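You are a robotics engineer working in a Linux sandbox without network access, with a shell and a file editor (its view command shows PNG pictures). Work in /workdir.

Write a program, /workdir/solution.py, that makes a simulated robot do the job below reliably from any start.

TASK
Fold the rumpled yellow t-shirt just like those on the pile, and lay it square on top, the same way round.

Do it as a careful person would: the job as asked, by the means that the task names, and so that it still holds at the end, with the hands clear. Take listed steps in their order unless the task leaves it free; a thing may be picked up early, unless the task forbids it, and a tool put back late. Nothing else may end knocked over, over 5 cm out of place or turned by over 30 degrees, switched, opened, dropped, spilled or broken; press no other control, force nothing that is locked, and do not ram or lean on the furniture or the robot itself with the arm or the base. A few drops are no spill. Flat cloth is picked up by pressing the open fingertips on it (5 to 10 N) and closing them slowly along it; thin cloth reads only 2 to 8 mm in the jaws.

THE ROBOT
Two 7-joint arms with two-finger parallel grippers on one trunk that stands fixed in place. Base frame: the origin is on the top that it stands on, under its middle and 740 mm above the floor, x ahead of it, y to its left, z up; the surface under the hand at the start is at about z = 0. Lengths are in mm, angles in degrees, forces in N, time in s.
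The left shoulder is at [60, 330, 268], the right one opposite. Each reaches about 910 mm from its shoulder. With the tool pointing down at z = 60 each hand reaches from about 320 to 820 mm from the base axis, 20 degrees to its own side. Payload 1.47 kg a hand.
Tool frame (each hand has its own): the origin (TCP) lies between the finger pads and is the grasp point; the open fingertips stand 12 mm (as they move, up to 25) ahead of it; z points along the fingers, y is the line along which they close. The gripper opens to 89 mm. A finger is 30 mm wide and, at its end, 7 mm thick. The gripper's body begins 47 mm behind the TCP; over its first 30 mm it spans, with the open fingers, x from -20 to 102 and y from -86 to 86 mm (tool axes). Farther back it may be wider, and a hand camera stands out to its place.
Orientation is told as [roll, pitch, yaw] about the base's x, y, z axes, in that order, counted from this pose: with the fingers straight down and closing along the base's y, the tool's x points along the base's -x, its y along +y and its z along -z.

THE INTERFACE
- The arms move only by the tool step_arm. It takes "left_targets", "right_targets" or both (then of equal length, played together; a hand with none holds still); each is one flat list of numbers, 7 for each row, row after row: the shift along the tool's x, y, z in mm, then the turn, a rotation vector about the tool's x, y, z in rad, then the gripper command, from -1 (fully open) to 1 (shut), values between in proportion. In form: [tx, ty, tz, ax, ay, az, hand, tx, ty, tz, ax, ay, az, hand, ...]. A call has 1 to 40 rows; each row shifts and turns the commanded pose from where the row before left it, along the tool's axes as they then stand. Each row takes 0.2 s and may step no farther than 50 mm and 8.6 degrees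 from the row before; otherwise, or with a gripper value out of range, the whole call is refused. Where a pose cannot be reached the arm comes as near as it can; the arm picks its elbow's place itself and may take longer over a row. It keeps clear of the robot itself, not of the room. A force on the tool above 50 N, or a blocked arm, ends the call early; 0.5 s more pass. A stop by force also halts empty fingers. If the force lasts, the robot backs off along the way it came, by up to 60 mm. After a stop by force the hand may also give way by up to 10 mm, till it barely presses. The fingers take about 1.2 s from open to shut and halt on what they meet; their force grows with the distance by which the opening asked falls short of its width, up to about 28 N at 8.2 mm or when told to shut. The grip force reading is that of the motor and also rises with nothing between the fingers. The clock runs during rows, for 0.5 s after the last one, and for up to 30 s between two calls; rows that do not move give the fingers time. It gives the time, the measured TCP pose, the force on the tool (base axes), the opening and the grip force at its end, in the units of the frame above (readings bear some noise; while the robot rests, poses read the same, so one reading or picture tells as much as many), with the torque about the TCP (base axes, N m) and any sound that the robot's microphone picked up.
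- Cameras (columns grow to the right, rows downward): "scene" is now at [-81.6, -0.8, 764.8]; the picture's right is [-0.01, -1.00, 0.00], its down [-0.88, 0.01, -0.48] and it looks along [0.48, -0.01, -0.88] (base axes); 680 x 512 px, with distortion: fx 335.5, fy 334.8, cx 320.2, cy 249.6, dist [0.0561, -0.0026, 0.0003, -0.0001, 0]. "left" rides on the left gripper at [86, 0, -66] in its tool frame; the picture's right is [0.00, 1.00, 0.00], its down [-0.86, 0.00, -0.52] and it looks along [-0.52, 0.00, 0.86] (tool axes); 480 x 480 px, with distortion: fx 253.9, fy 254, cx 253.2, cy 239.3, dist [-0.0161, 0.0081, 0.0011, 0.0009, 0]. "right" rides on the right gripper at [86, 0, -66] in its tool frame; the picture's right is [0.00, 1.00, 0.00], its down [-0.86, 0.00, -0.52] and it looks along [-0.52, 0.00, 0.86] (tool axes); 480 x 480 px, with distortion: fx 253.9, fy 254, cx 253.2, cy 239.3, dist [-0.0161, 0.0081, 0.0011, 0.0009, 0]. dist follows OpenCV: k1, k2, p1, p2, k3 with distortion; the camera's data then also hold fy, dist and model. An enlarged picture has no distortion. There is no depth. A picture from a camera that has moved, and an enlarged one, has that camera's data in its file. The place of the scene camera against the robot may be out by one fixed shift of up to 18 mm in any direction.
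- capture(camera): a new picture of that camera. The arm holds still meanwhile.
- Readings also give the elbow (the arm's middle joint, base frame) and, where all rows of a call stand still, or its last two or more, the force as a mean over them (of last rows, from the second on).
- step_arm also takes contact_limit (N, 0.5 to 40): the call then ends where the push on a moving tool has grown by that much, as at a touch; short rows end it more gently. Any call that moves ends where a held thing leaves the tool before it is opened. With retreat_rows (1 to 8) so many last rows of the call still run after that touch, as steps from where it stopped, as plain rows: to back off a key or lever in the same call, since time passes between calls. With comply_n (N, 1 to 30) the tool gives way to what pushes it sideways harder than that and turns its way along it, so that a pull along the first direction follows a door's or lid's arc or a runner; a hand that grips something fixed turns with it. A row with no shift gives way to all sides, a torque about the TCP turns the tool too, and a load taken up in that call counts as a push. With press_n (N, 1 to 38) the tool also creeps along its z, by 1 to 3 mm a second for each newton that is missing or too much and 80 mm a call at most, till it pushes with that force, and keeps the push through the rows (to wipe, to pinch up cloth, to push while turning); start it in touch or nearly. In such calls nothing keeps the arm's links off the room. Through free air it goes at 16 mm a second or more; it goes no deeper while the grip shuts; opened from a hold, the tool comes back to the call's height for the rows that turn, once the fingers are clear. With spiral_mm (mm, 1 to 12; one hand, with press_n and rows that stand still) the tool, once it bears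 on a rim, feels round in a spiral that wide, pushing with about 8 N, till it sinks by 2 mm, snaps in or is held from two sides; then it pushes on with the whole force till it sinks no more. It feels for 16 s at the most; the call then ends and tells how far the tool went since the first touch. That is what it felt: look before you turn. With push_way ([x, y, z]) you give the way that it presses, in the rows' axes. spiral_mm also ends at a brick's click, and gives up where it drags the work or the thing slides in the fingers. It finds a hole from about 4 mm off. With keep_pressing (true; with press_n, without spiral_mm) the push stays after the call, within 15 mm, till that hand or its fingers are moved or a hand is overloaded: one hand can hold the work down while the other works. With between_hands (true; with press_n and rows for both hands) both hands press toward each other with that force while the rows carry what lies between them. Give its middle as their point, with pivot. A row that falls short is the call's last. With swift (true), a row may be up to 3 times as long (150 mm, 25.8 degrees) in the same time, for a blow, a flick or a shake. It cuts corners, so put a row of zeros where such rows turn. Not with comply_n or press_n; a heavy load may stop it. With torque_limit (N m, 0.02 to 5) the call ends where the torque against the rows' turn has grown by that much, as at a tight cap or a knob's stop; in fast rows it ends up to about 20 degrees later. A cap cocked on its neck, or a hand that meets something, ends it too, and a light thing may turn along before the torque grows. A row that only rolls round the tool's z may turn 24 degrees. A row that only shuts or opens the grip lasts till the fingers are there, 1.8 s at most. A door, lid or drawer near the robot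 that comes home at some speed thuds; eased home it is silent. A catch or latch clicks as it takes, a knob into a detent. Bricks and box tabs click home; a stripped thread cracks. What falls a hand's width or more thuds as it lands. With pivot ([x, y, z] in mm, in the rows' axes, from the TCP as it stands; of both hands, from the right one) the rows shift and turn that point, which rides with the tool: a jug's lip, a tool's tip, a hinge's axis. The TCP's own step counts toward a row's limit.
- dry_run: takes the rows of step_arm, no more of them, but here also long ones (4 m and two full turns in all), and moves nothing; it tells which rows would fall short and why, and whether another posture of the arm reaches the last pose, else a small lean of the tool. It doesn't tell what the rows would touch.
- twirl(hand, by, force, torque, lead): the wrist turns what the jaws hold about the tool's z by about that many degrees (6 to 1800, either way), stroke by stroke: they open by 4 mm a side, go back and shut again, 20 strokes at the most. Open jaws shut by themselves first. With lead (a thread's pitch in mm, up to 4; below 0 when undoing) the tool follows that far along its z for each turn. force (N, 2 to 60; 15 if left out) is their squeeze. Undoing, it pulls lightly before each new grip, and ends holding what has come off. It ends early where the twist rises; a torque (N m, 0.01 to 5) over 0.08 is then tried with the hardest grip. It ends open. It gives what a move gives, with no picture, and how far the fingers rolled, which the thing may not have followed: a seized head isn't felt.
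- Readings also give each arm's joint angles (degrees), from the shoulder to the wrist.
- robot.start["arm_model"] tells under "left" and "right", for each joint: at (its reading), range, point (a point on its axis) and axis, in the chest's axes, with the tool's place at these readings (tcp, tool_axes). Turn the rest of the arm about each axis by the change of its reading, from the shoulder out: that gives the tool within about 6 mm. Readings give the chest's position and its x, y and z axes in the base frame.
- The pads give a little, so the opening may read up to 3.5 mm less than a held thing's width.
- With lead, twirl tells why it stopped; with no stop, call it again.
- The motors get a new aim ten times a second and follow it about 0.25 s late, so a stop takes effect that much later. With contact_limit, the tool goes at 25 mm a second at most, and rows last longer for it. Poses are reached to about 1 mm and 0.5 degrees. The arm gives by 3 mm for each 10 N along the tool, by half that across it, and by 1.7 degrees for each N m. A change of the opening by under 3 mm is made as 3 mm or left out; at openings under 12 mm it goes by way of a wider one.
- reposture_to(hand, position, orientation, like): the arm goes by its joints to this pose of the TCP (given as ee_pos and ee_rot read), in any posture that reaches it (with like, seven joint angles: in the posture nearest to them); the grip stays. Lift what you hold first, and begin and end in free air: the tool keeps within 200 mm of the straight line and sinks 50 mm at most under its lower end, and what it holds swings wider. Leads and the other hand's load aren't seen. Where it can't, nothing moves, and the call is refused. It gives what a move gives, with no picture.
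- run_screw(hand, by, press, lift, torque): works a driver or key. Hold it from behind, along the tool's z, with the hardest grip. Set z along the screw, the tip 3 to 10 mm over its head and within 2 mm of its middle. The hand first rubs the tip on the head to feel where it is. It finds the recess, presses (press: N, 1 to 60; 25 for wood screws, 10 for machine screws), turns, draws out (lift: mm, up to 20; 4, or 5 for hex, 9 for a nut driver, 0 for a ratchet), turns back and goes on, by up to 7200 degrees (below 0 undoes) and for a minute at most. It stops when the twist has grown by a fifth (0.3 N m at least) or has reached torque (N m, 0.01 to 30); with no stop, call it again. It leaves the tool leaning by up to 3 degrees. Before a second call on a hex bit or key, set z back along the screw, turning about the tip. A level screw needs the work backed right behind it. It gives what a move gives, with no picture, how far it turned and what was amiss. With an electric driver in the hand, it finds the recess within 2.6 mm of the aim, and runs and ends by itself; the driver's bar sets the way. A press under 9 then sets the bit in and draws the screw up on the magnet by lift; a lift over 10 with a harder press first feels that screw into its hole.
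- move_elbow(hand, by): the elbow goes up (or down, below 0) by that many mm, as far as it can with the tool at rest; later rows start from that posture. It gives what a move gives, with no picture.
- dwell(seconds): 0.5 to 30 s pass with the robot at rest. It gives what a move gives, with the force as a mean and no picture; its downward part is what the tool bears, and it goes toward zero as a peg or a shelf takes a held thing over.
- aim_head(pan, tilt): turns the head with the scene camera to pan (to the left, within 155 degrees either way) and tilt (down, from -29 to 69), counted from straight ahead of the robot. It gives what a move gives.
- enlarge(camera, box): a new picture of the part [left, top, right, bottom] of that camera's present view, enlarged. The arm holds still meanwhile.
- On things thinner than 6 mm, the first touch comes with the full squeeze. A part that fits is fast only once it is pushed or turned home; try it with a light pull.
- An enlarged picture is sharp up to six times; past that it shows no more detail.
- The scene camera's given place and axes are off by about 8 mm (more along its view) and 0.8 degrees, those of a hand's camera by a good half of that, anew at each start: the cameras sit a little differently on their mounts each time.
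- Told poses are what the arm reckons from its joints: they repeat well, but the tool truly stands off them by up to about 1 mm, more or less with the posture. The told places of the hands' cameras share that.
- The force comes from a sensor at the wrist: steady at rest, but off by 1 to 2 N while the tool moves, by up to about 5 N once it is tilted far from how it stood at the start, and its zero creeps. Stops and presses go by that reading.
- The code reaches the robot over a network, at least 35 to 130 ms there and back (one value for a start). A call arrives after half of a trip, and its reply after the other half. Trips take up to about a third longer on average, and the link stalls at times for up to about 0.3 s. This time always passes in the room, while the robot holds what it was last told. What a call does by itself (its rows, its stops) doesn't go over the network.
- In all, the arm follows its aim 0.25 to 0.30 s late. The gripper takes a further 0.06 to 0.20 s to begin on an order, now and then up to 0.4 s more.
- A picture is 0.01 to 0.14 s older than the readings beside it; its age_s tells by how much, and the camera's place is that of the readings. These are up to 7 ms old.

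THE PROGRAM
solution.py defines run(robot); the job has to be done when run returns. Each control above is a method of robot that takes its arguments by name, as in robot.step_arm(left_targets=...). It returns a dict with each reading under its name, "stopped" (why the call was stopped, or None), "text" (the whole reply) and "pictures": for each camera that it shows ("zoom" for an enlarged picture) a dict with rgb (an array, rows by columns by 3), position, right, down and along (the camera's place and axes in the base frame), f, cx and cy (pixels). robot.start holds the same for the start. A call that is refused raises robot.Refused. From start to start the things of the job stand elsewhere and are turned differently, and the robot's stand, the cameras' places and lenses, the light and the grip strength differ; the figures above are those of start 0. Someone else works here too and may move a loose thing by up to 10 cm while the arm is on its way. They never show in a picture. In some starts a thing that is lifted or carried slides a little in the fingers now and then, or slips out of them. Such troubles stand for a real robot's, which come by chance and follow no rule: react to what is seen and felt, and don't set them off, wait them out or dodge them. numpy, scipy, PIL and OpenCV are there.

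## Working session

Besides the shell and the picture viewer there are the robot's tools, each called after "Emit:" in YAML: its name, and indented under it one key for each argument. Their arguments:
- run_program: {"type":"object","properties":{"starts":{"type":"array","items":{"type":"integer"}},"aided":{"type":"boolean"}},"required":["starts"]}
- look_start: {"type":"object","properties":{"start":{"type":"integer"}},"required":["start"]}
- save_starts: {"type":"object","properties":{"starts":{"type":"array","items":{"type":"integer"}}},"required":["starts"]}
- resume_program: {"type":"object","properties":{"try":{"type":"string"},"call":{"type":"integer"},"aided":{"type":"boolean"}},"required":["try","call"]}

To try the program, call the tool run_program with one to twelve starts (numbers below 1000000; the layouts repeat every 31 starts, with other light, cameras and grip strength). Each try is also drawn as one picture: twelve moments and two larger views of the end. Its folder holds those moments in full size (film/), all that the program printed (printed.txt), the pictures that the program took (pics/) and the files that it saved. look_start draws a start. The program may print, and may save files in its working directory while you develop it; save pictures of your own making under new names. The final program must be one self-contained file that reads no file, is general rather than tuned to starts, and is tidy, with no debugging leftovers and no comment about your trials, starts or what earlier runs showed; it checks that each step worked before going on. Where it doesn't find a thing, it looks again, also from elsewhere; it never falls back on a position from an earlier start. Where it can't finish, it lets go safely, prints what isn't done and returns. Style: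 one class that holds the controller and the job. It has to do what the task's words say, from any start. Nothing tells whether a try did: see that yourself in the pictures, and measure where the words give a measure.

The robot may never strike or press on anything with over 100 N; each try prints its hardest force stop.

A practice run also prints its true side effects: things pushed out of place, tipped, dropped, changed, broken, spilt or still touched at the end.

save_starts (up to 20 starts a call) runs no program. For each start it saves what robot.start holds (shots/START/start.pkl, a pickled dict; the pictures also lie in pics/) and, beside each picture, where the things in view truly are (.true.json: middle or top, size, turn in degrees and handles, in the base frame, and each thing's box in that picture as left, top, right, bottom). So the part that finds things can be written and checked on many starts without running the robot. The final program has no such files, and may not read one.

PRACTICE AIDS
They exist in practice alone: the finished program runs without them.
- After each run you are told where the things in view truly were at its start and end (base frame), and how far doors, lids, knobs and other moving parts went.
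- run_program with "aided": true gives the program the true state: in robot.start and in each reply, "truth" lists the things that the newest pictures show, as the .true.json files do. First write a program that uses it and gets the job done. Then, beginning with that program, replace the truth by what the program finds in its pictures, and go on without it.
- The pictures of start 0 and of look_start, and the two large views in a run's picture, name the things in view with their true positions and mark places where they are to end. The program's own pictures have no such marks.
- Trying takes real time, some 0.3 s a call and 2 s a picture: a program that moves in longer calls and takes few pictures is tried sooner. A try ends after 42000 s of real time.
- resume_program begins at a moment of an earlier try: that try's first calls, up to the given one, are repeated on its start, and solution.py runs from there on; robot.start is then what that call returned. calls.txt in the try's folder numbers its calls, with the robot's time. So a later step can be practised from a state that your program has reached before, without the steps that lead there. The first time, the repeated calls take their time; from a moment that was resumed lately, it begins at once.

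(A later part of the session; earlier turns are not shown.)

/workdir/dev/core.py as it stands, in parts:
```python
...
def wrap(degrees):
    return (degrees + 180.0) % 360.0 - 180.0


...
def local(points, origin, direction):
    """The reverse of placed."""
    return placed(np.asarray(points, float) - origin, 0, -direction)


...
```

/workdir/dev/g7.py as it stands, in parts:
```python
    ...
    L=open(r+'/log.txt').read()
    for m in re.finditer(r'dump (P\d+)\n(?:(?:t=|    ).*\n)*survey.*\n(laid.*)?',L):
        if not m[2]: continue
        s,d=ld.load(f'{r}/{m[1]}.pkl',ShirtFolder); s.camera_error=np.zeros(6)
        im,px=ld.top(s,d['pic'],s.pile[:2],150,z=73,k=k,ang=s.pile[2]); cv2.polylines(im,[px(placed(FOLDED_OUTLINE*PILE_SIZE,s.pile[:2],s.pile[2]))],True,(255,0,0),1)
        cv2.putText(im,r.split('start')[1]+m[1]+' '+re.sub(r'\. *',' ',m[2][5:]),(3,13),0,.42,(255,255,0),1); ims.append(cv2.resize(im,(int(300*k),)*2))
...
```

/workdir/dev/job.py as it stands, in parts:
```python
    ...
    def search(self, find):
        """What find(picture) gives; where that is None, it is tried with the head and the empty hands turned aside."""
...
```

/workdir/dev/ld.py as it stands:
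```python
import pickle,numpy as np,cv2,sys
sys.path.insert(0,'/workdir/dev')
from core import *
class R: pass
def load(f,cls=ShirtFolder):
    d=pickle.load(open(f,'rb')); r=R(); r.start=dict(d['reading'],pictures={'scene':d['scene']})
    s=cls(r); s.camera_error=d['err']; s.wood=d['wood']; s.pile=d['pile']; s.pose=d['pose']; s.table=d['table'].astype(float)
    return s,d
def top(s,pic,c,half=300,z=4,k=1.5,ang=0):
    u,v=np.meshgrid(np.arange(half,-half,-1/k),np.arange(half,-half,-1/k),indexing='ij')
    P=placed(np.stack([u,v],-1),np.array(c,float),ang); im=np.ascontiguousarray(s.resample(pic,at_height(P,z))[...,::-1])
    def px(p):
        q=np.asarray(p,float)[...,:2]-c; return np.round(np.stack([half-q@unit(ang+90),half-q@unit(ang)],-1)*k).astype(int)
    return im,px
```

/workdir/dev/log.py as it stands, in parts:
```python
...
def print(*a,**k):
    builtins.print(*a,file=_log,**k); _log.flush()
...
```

View /tmp/a.png

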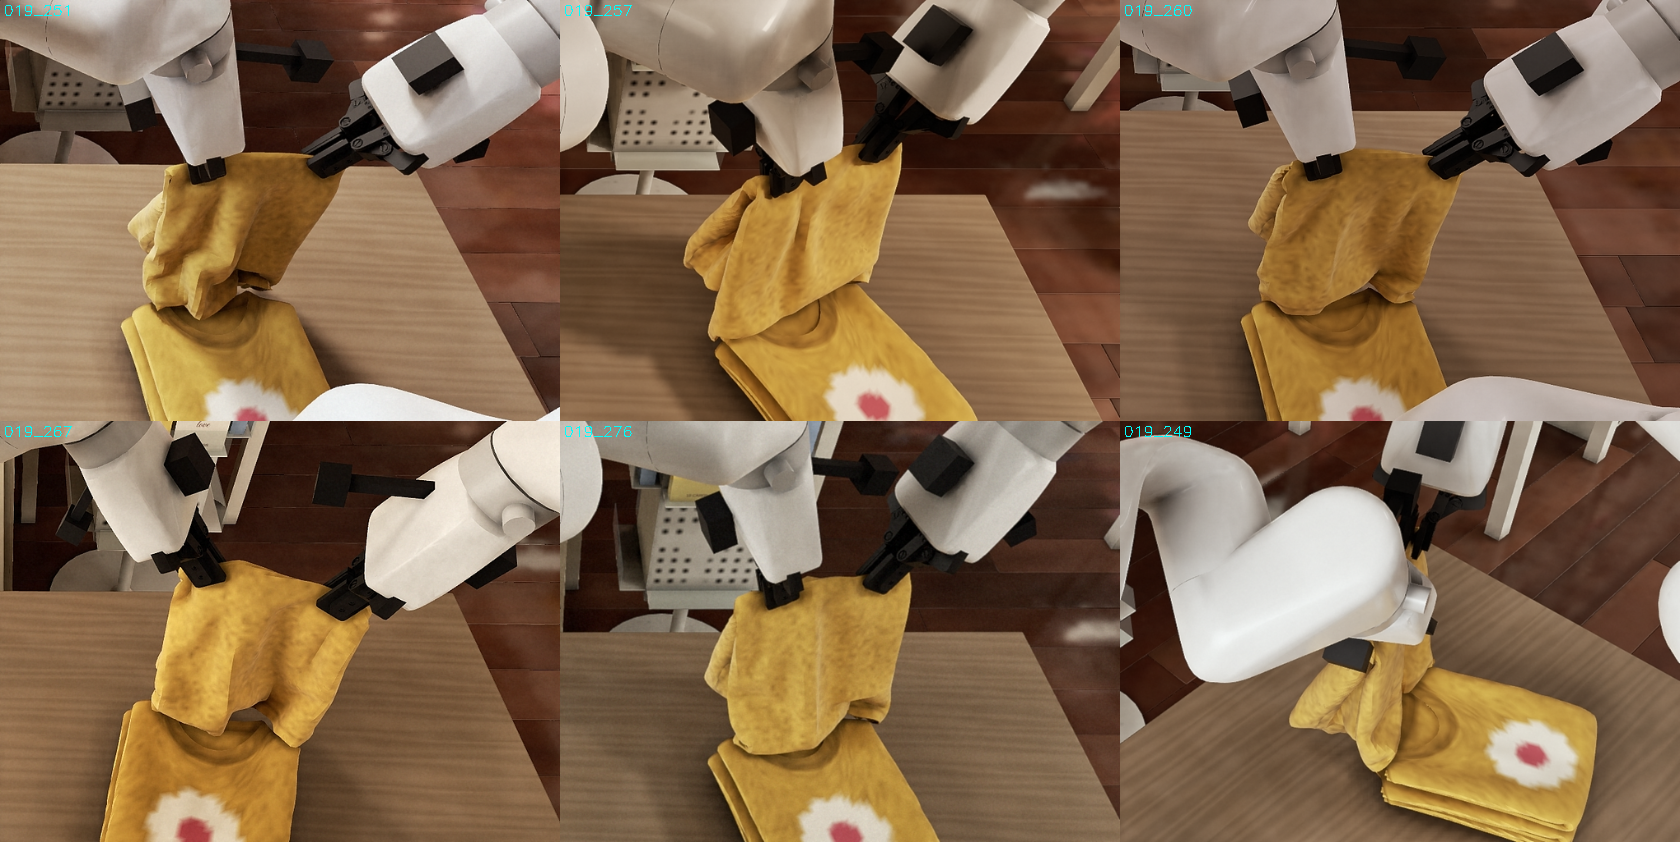

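```bash
cd /workdir/dev; cat g5.py | head -20; python g5.py 6 0.5 019; cp /tmp/a.png /tmp/b.png; python g8.py 330 019_248 019_249 019_256 019_270 019_275
```

```text
"""g5.py cols k RUN... : all flat lays with the matched outline; caches them in /tmp/flats.pkl"""
import sys,re,glob,pickle,numpy as np,cv2
exec(open('core.py').read()+open('job.py').read())
import ld
cols,k=int(sys.argv[1]),float(sys.argv[2]); ims=[]; out=[]
for run in sys.argv[3:]:
  for r in sorted(glob.glob(f'../runs/{run}_start*')):
    L=open(r+'/log.txt').read()
    for m in re.finditer(r'dump (L\d+)\nflat \[(.*?)\]',L):
        s,d=ld.load(f'{r}/{m[1]}.pkl',ShirtFolder); s.reading=d['reading']; f=np.array(m[2].split(),float)
        cloth,daisy=s.see_shirt(d['pic']); sh,q=s.match_shirt(cloth,f)
        pass
        im,px=ld.top(s,d['pic'],placed([220,0],sh[:2],sh[2]),270,k=k,ang=sh[2]); cv2.polylines(im,[px(placed(SHIRT,sh[:2],sh[2]))],True,(255,0,0),1)
        e=s.edges(cloth,sh,np.arange(70.,231,20)); D=local(s.grid[daisy],sh[:2],sh[2])
        name=r.split('start')[1]+m[1]; out.append((r,m[1],sh))
        cv2.putText(im,f"{name} {q:.2f} w{(e[1]-e[-1]).min():.0f}",(3,13),0,.45,(255,255,0),1)
        if len(D): cv2.putText(im,f"{len(D)*4} {D.mean(0).round()}",(3,28),0,.45,(255,255,0),1)
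        ims.append(cv2.resize(im,(int(540*k),)*2))
pickle.dump(out,open('/tmp/flats.pkl','wb'))
while len(ims)%cols: ims.append(ims[0]*0)
```

View /tmp/b.png

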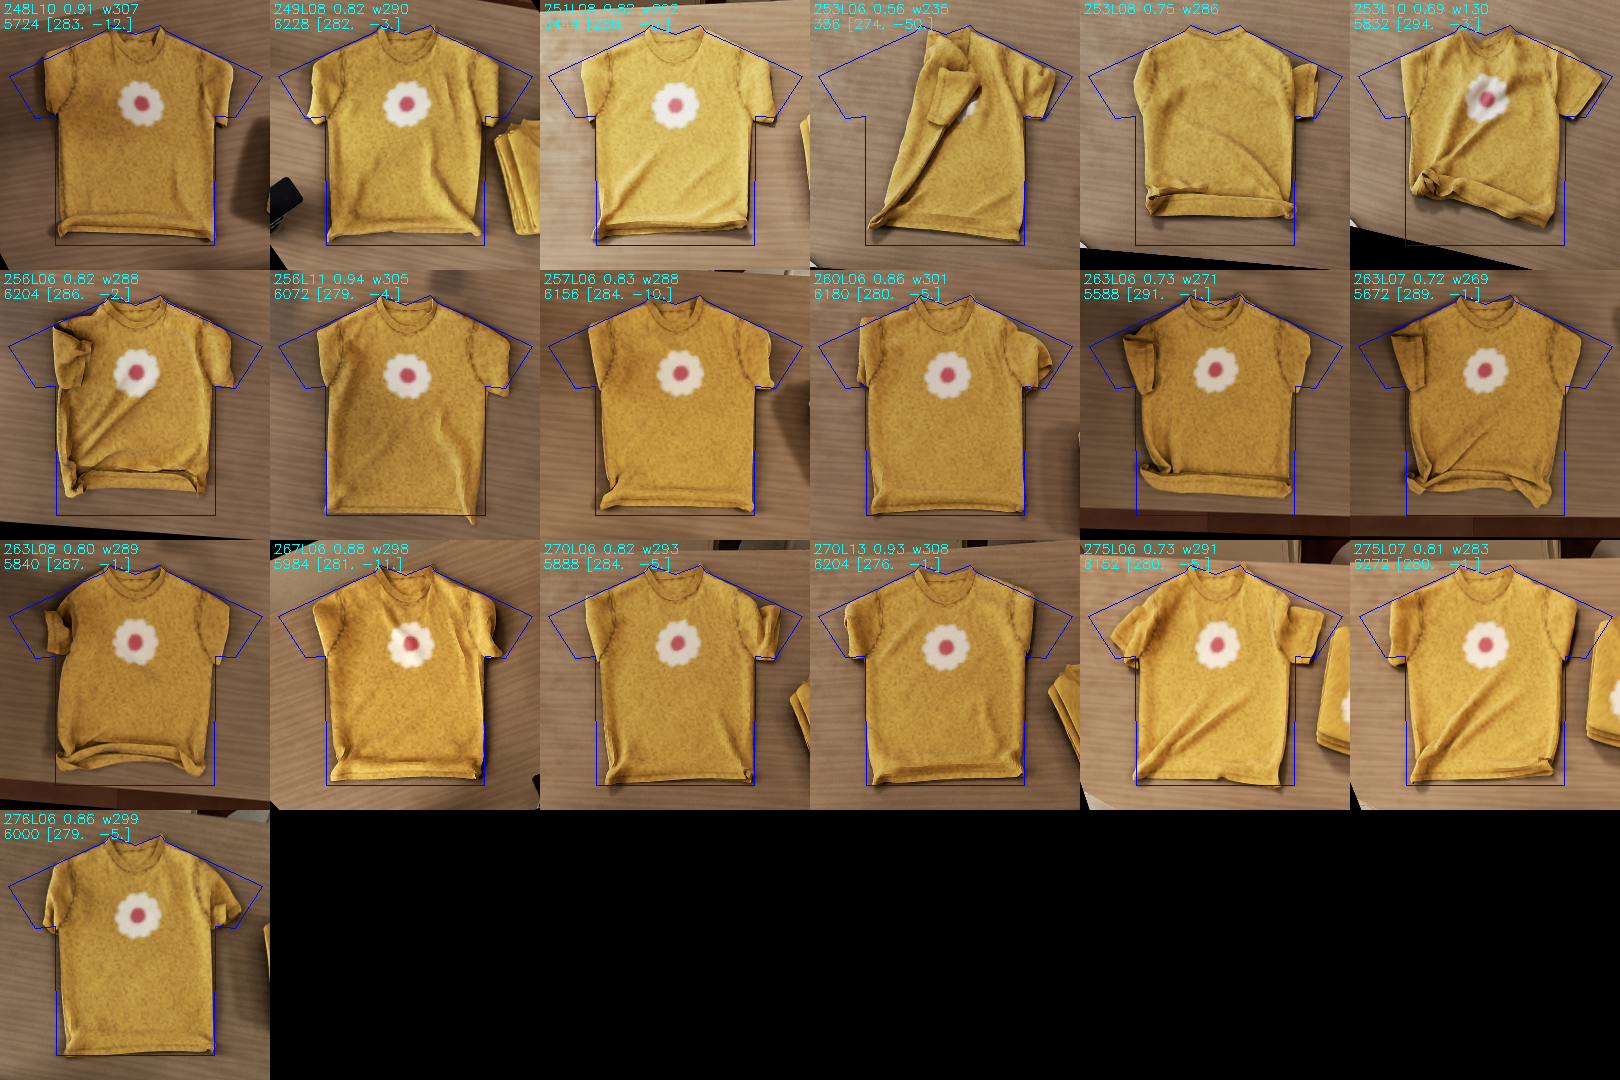

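View /tmp/a.png

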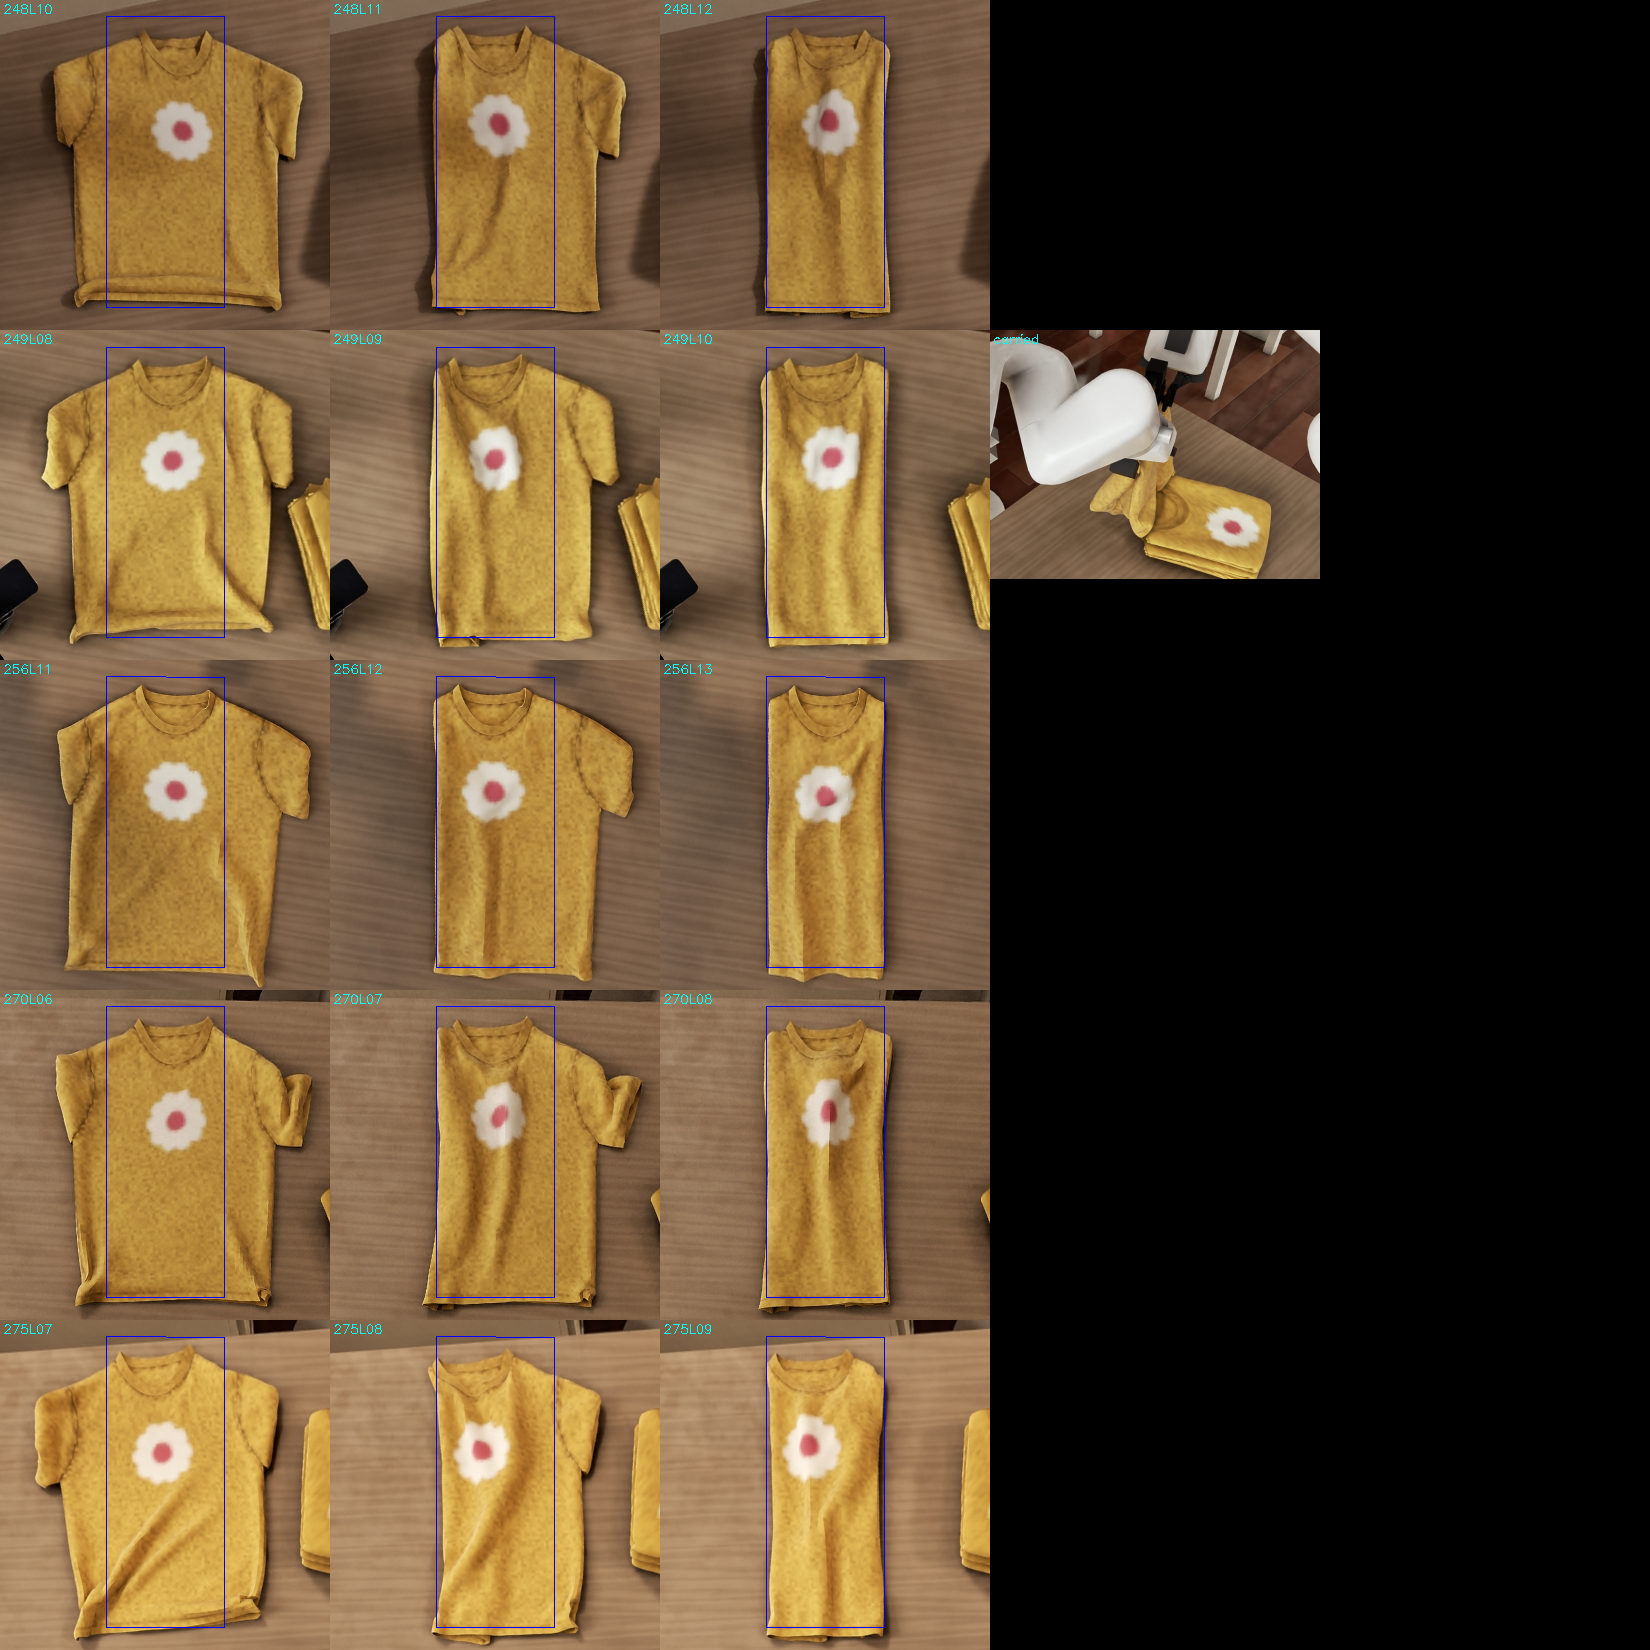

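```bash
cd /workdir/runs; ls 019_start260 019_start260/film; python -c "
import cv2,numpy as np,glob
ims=[]
for s in (251,260,276,249):
    im=cv2.imread(f'019_start{s}/film.png'); print(im.shape); ims.append(im[int(im.shape[0]*.55):])
cv2.imwrite('/tmp/a.png',np.vstack(ims))
"
```

```text
019_start260:
L02.pkl
L03.pkl
L04.pkl
L05.pkl
L06.pkl
L07.pkl
L08.pkl
P01.pkl
P09.pkl
P10.pkl
P11.pkl
calls.txt
film
film.png
log.txt
pics
printed.txt
solution.py

019_start260/film:
00_0s.png
01_14s.png
02_18s.png
03_25s.png
04_50s.png
05_69s.png
06_85s.png
07_106s.png
08_130s.png
09_148s.png
10_167s.png
11_186s.png
(1000, 1280, 3)
(1000, 1280, 3)
(1000, 1280, 3)
(1000, 1280, 3)
```

View /tmp/a.png

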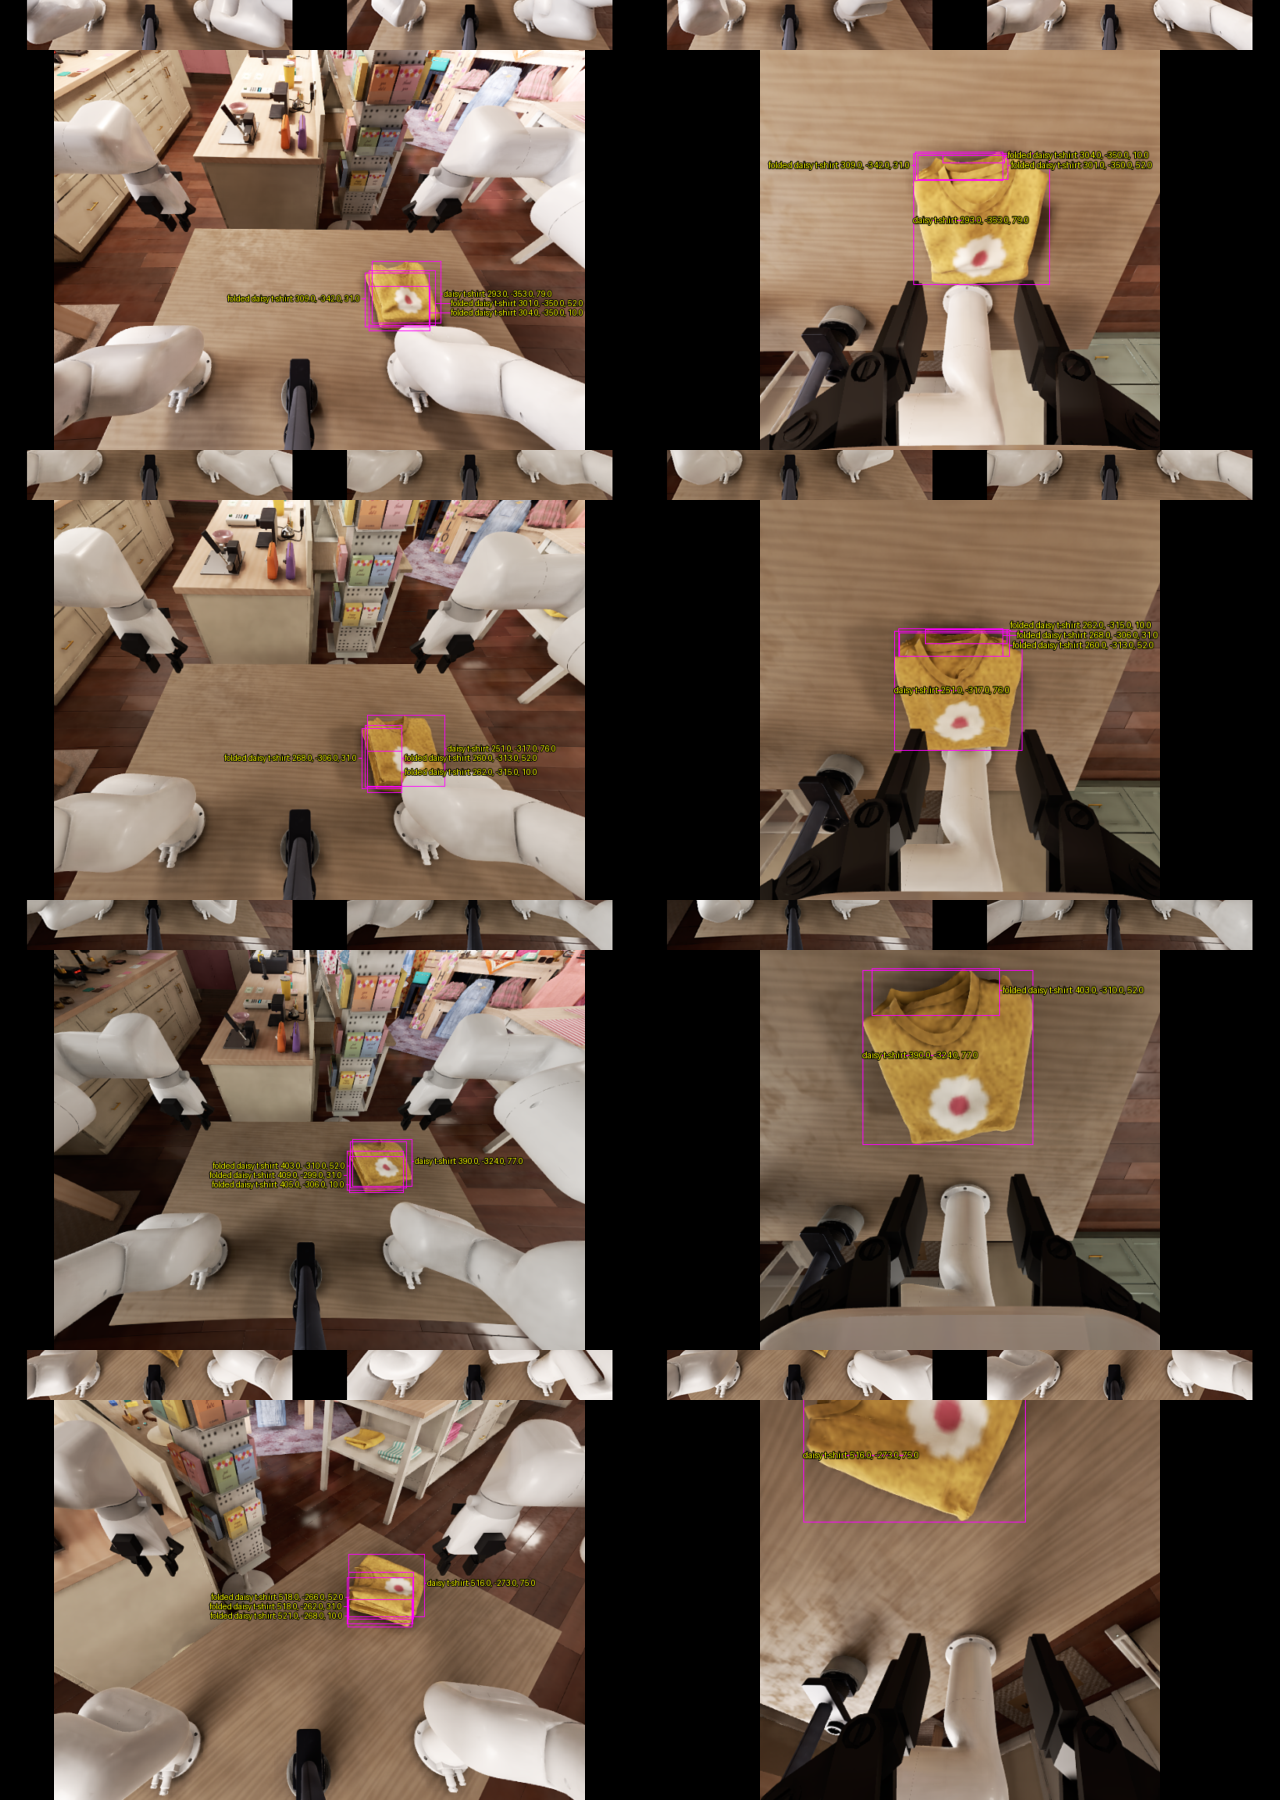

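```bash
cd /workdir/dev; cat > pe.py <<'E'
import re,pickle,glob,numpy as np,json
exec(open('core.py').read()+open('job.py').read())
T={}
for f in glob.glob('../shots/*/pics/*scene*.true.json'):
    n=int(f.split('/')[2]); th=[t for t in json.load(open(f))['things'] if t['name'].startswith('folded')]
    T[n%31]=sorted(th,key=lambda t:-t['centre'][2])
print(sorted(T))
for r in sorted(glob.glob('../runs/01[89]_start*')):
    n=int(r.split('start')[1]); L=open(r+'/log.txt').read()
    m=re.search(r'dump (P\d+)\n(?:(?:t=|    ).*\n)*survey (.*)\n',L)
    if not m or n%31 not in T: continue
    p=pickle.load(open(f'{r}/{m[1]}.pkl','rb'))['pile']; t=T[n%31]
    print(n,p.round(),[ (local(np.array(x['centre'][:2]),p[:2],p[2]).round().tolist(),round(wrap(x['yaw']+90-p[2]))) for x in t],re.sub(r'\.\d*','',m[2]))
E
python pe.py
```

```text
[0, 1, 2, 3, 4, 5, 6, 7, 8, 9, 10, 11, 12, 13, 14, 15, 16, 17, 18, 19, 20, 21, 22, 23, 24, 25, 26, 27, 28, 29, 30]
220 [ 295. -352.    3.   55.] [([7.0, 2.0], 0), ([15.0, 9.0], 1), ([9.0, 2.0], -1)] [[97, 107], [109, 111], [86, 92], [89, 91]] 6336 [-47  -0]
225 [302. 485. 202.  55.] [([-2.0, 2.0], -1), ([2.0, 3.0], 0), ([-2.0, -0.0], -2)] [[95, 104], [114, 117], [92, 96], [87, 89]] 6340 [-52   4]
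239 [ 283. -333.   19.   55.] [([1.0, 2.0], -1), ([7.0, 6.0], 1), ([2.0, 2.0], -2)] [[101, 111], [108, 110], [86, 91], [93, 95]] 6212 [-45  -1]
244 [ 374. -114.  349.   55.] [([6.0, -1.0], 1), ([13.0, -3.0], 2), ([7.0, -8.0], -1)] [[97, 107], [110, 112], [86, 92], [91, 93]] 6340 [-47  -1]
245 [ 398. -313.   11.   55.] [([5.0, 2.0], 1), ([13.0, 11.0], 2), ([8.0, 5.0], -1)] [[108, 117], [100, 102], [84, 89], [94, 96]] 6120 [-37  -3]
249 [ 518. -267.   68.   55.] [([1.0, 0.0], 0), ([5.0, 2.0], 2), ([1.0, -3.0], -1)] [[99, 111], [116, 118], [88, 94], [96, 97]] 6772 [-50  -4]
251 [ 300. -351.    4.   55.] [([2.0, 1.0], -1), ([10.0, 9.0], 0), ([4.0, 1.0], -2)] [[97, 107], [111, 114], [92, 98], [86, 89]] 6604 [-49   5 ]
257 [ 386. -366.   24.   55.] [([6.0, 3.0], 1), ([9.0, 3.0], 2), ([4.0, -2.0], 0)] [[103, 112], [106, 108], [94, 101], [84, 86]] 6292 [-43   5]
260 [ 259. -316.    2.   55.] [([3.0, 3.0], 0), ([10.0, 10.0], 1), ([4.0, 1.0], -2)] [[101, 110], [109, 111], [93, 96], [88, 90]] 6448 [-45   5]
263 [300. 436. 198.  55.] [([-3.0, 1.0], -1), ([3.0, 6.0], 1), ([-1.0, 2.0], -2)] [[97, 105], [117, 119], [89, 93], [92, 95]] 6104 [-54   0]
267 [ 272. -204.  340.   55.] [([8.0, 1.0], 2), ([12.0, 4.0], 3), ([5.0, -1.0], 0)] [[111, 122], [100, 102], [94, 101], [86, 89]] 5976 [-36   3]
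276 [ 398. -312.   11.   55.] [([6.0, 0.0], 1), ([14.0, 10.0], 2), ([8.0, 4.0], -1)] [[104, 114], [102, 104], [95, 99], [82, 84]] 5884 [-39   7]
```

```bash
cd /workdir/dev; grep -h '^hanging' ../runs/01[89]*/log.txt | awk '$2>235 && $2<375{print $2,$3,$4}' | sort -k2 -n | awk '{printf "%s/%d ",$1,$2}'; echo; grep -h '^edge -\?1 ' ../runs/019_start256/log.txt; cat g2.py | head -12; python g2.py 019 256,263,253 6 15 9 200
```

```text
373/188 371/296 258/336 284/354 254/360 288/364 278/374 298/374 308/376 279/378 291/378 291/380 293/380 271/382 285/384 338/384 284/386 291/388 338/388 278/390 279/390 280/390 295/390 297/390 283/392 287/392 299/392 305/394 272/396 263/398 299/400 299/402 244/404 290/404 285/406 257/408 274/408 282/410 294/410 295/410 274/412 290/412 314/412 362/414 289/416 272/424 288/424 240/426 288/430 262/432 305/434 252/436 281/436 282/436 304/436 319/436 267/440 282/440 299/440 300/442 297/448 302/450 300/452 311/452 343/458 281/460 289/460 298/460 286/468 296/470 280/472 294/474 299/474 295/480 282/488 
edge 1 [91, 78, 74, 77, 79, 80, 85, 87, 90, 91, 93, 97, 100, 102, 103, 105] [ 70. 105.]
edge 1 [102, 102, 102, 103, 103, 105, 104, 104, 104, 101, 101, 102, 102, 102, 104, 105] [102. 103.]
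edge 1 [98, 98, 100, 99, 101, 101, 100, 100, 99, 99, 97, 98, 98, 100, 99, 99] [100.  99.]
edge -1 [-78, -78, -79, -77, -77, -78, -76, -76, -75, -73, -73, -74, -74, -76, -77, -79] [-78. -75.]
"""g2.py RUN start[,start] from to cols width: zoom pictures of tries with labels"""
import sys,glob,cv2,numpy as np
run,starts,a,b,cols,w=sys.argv[1],sys.argv[2].split(','),*map(int,sys.argv[3:7]); ims=[]
for st in starts:
    r=f'../runs/{run}_start{st}'; Z=sorted(glob.glob(r+'/pics/*_zoom.png')); lab=[]
    for l in open(r+'/log.txt'):
        if l.startswith('zoom'): lab.append('')
        elif lab and l.startswith(('dump','hanging','flat')): lab[-1]+=' '+' '.join(l.split()[1:3])[:14]
    for i in range(len(Z))[a:b]:
        im=cv2.imread(Z[i]); k=w/max(im.shape[:2]); im=cv2.resize(im,None,fx=k,fy=k,interpolation=cv2.INTER_AREA); h=int(w*.76); o=np.zeros((h,w,3),np.uint8); im=im[:h,:w]; o[:im.shape[0],:im.shape[1]]=im
        cv2.putText(o,f"{st} #{i} c{Z[i].split('/')[-1][:3]}{lab[i] if i<len(lab) else ''}",(3,14),0,.5,(255,255,0),1); ims.append(o)
    while len(ims)%cols: ims.append(ims[0]*0)
```

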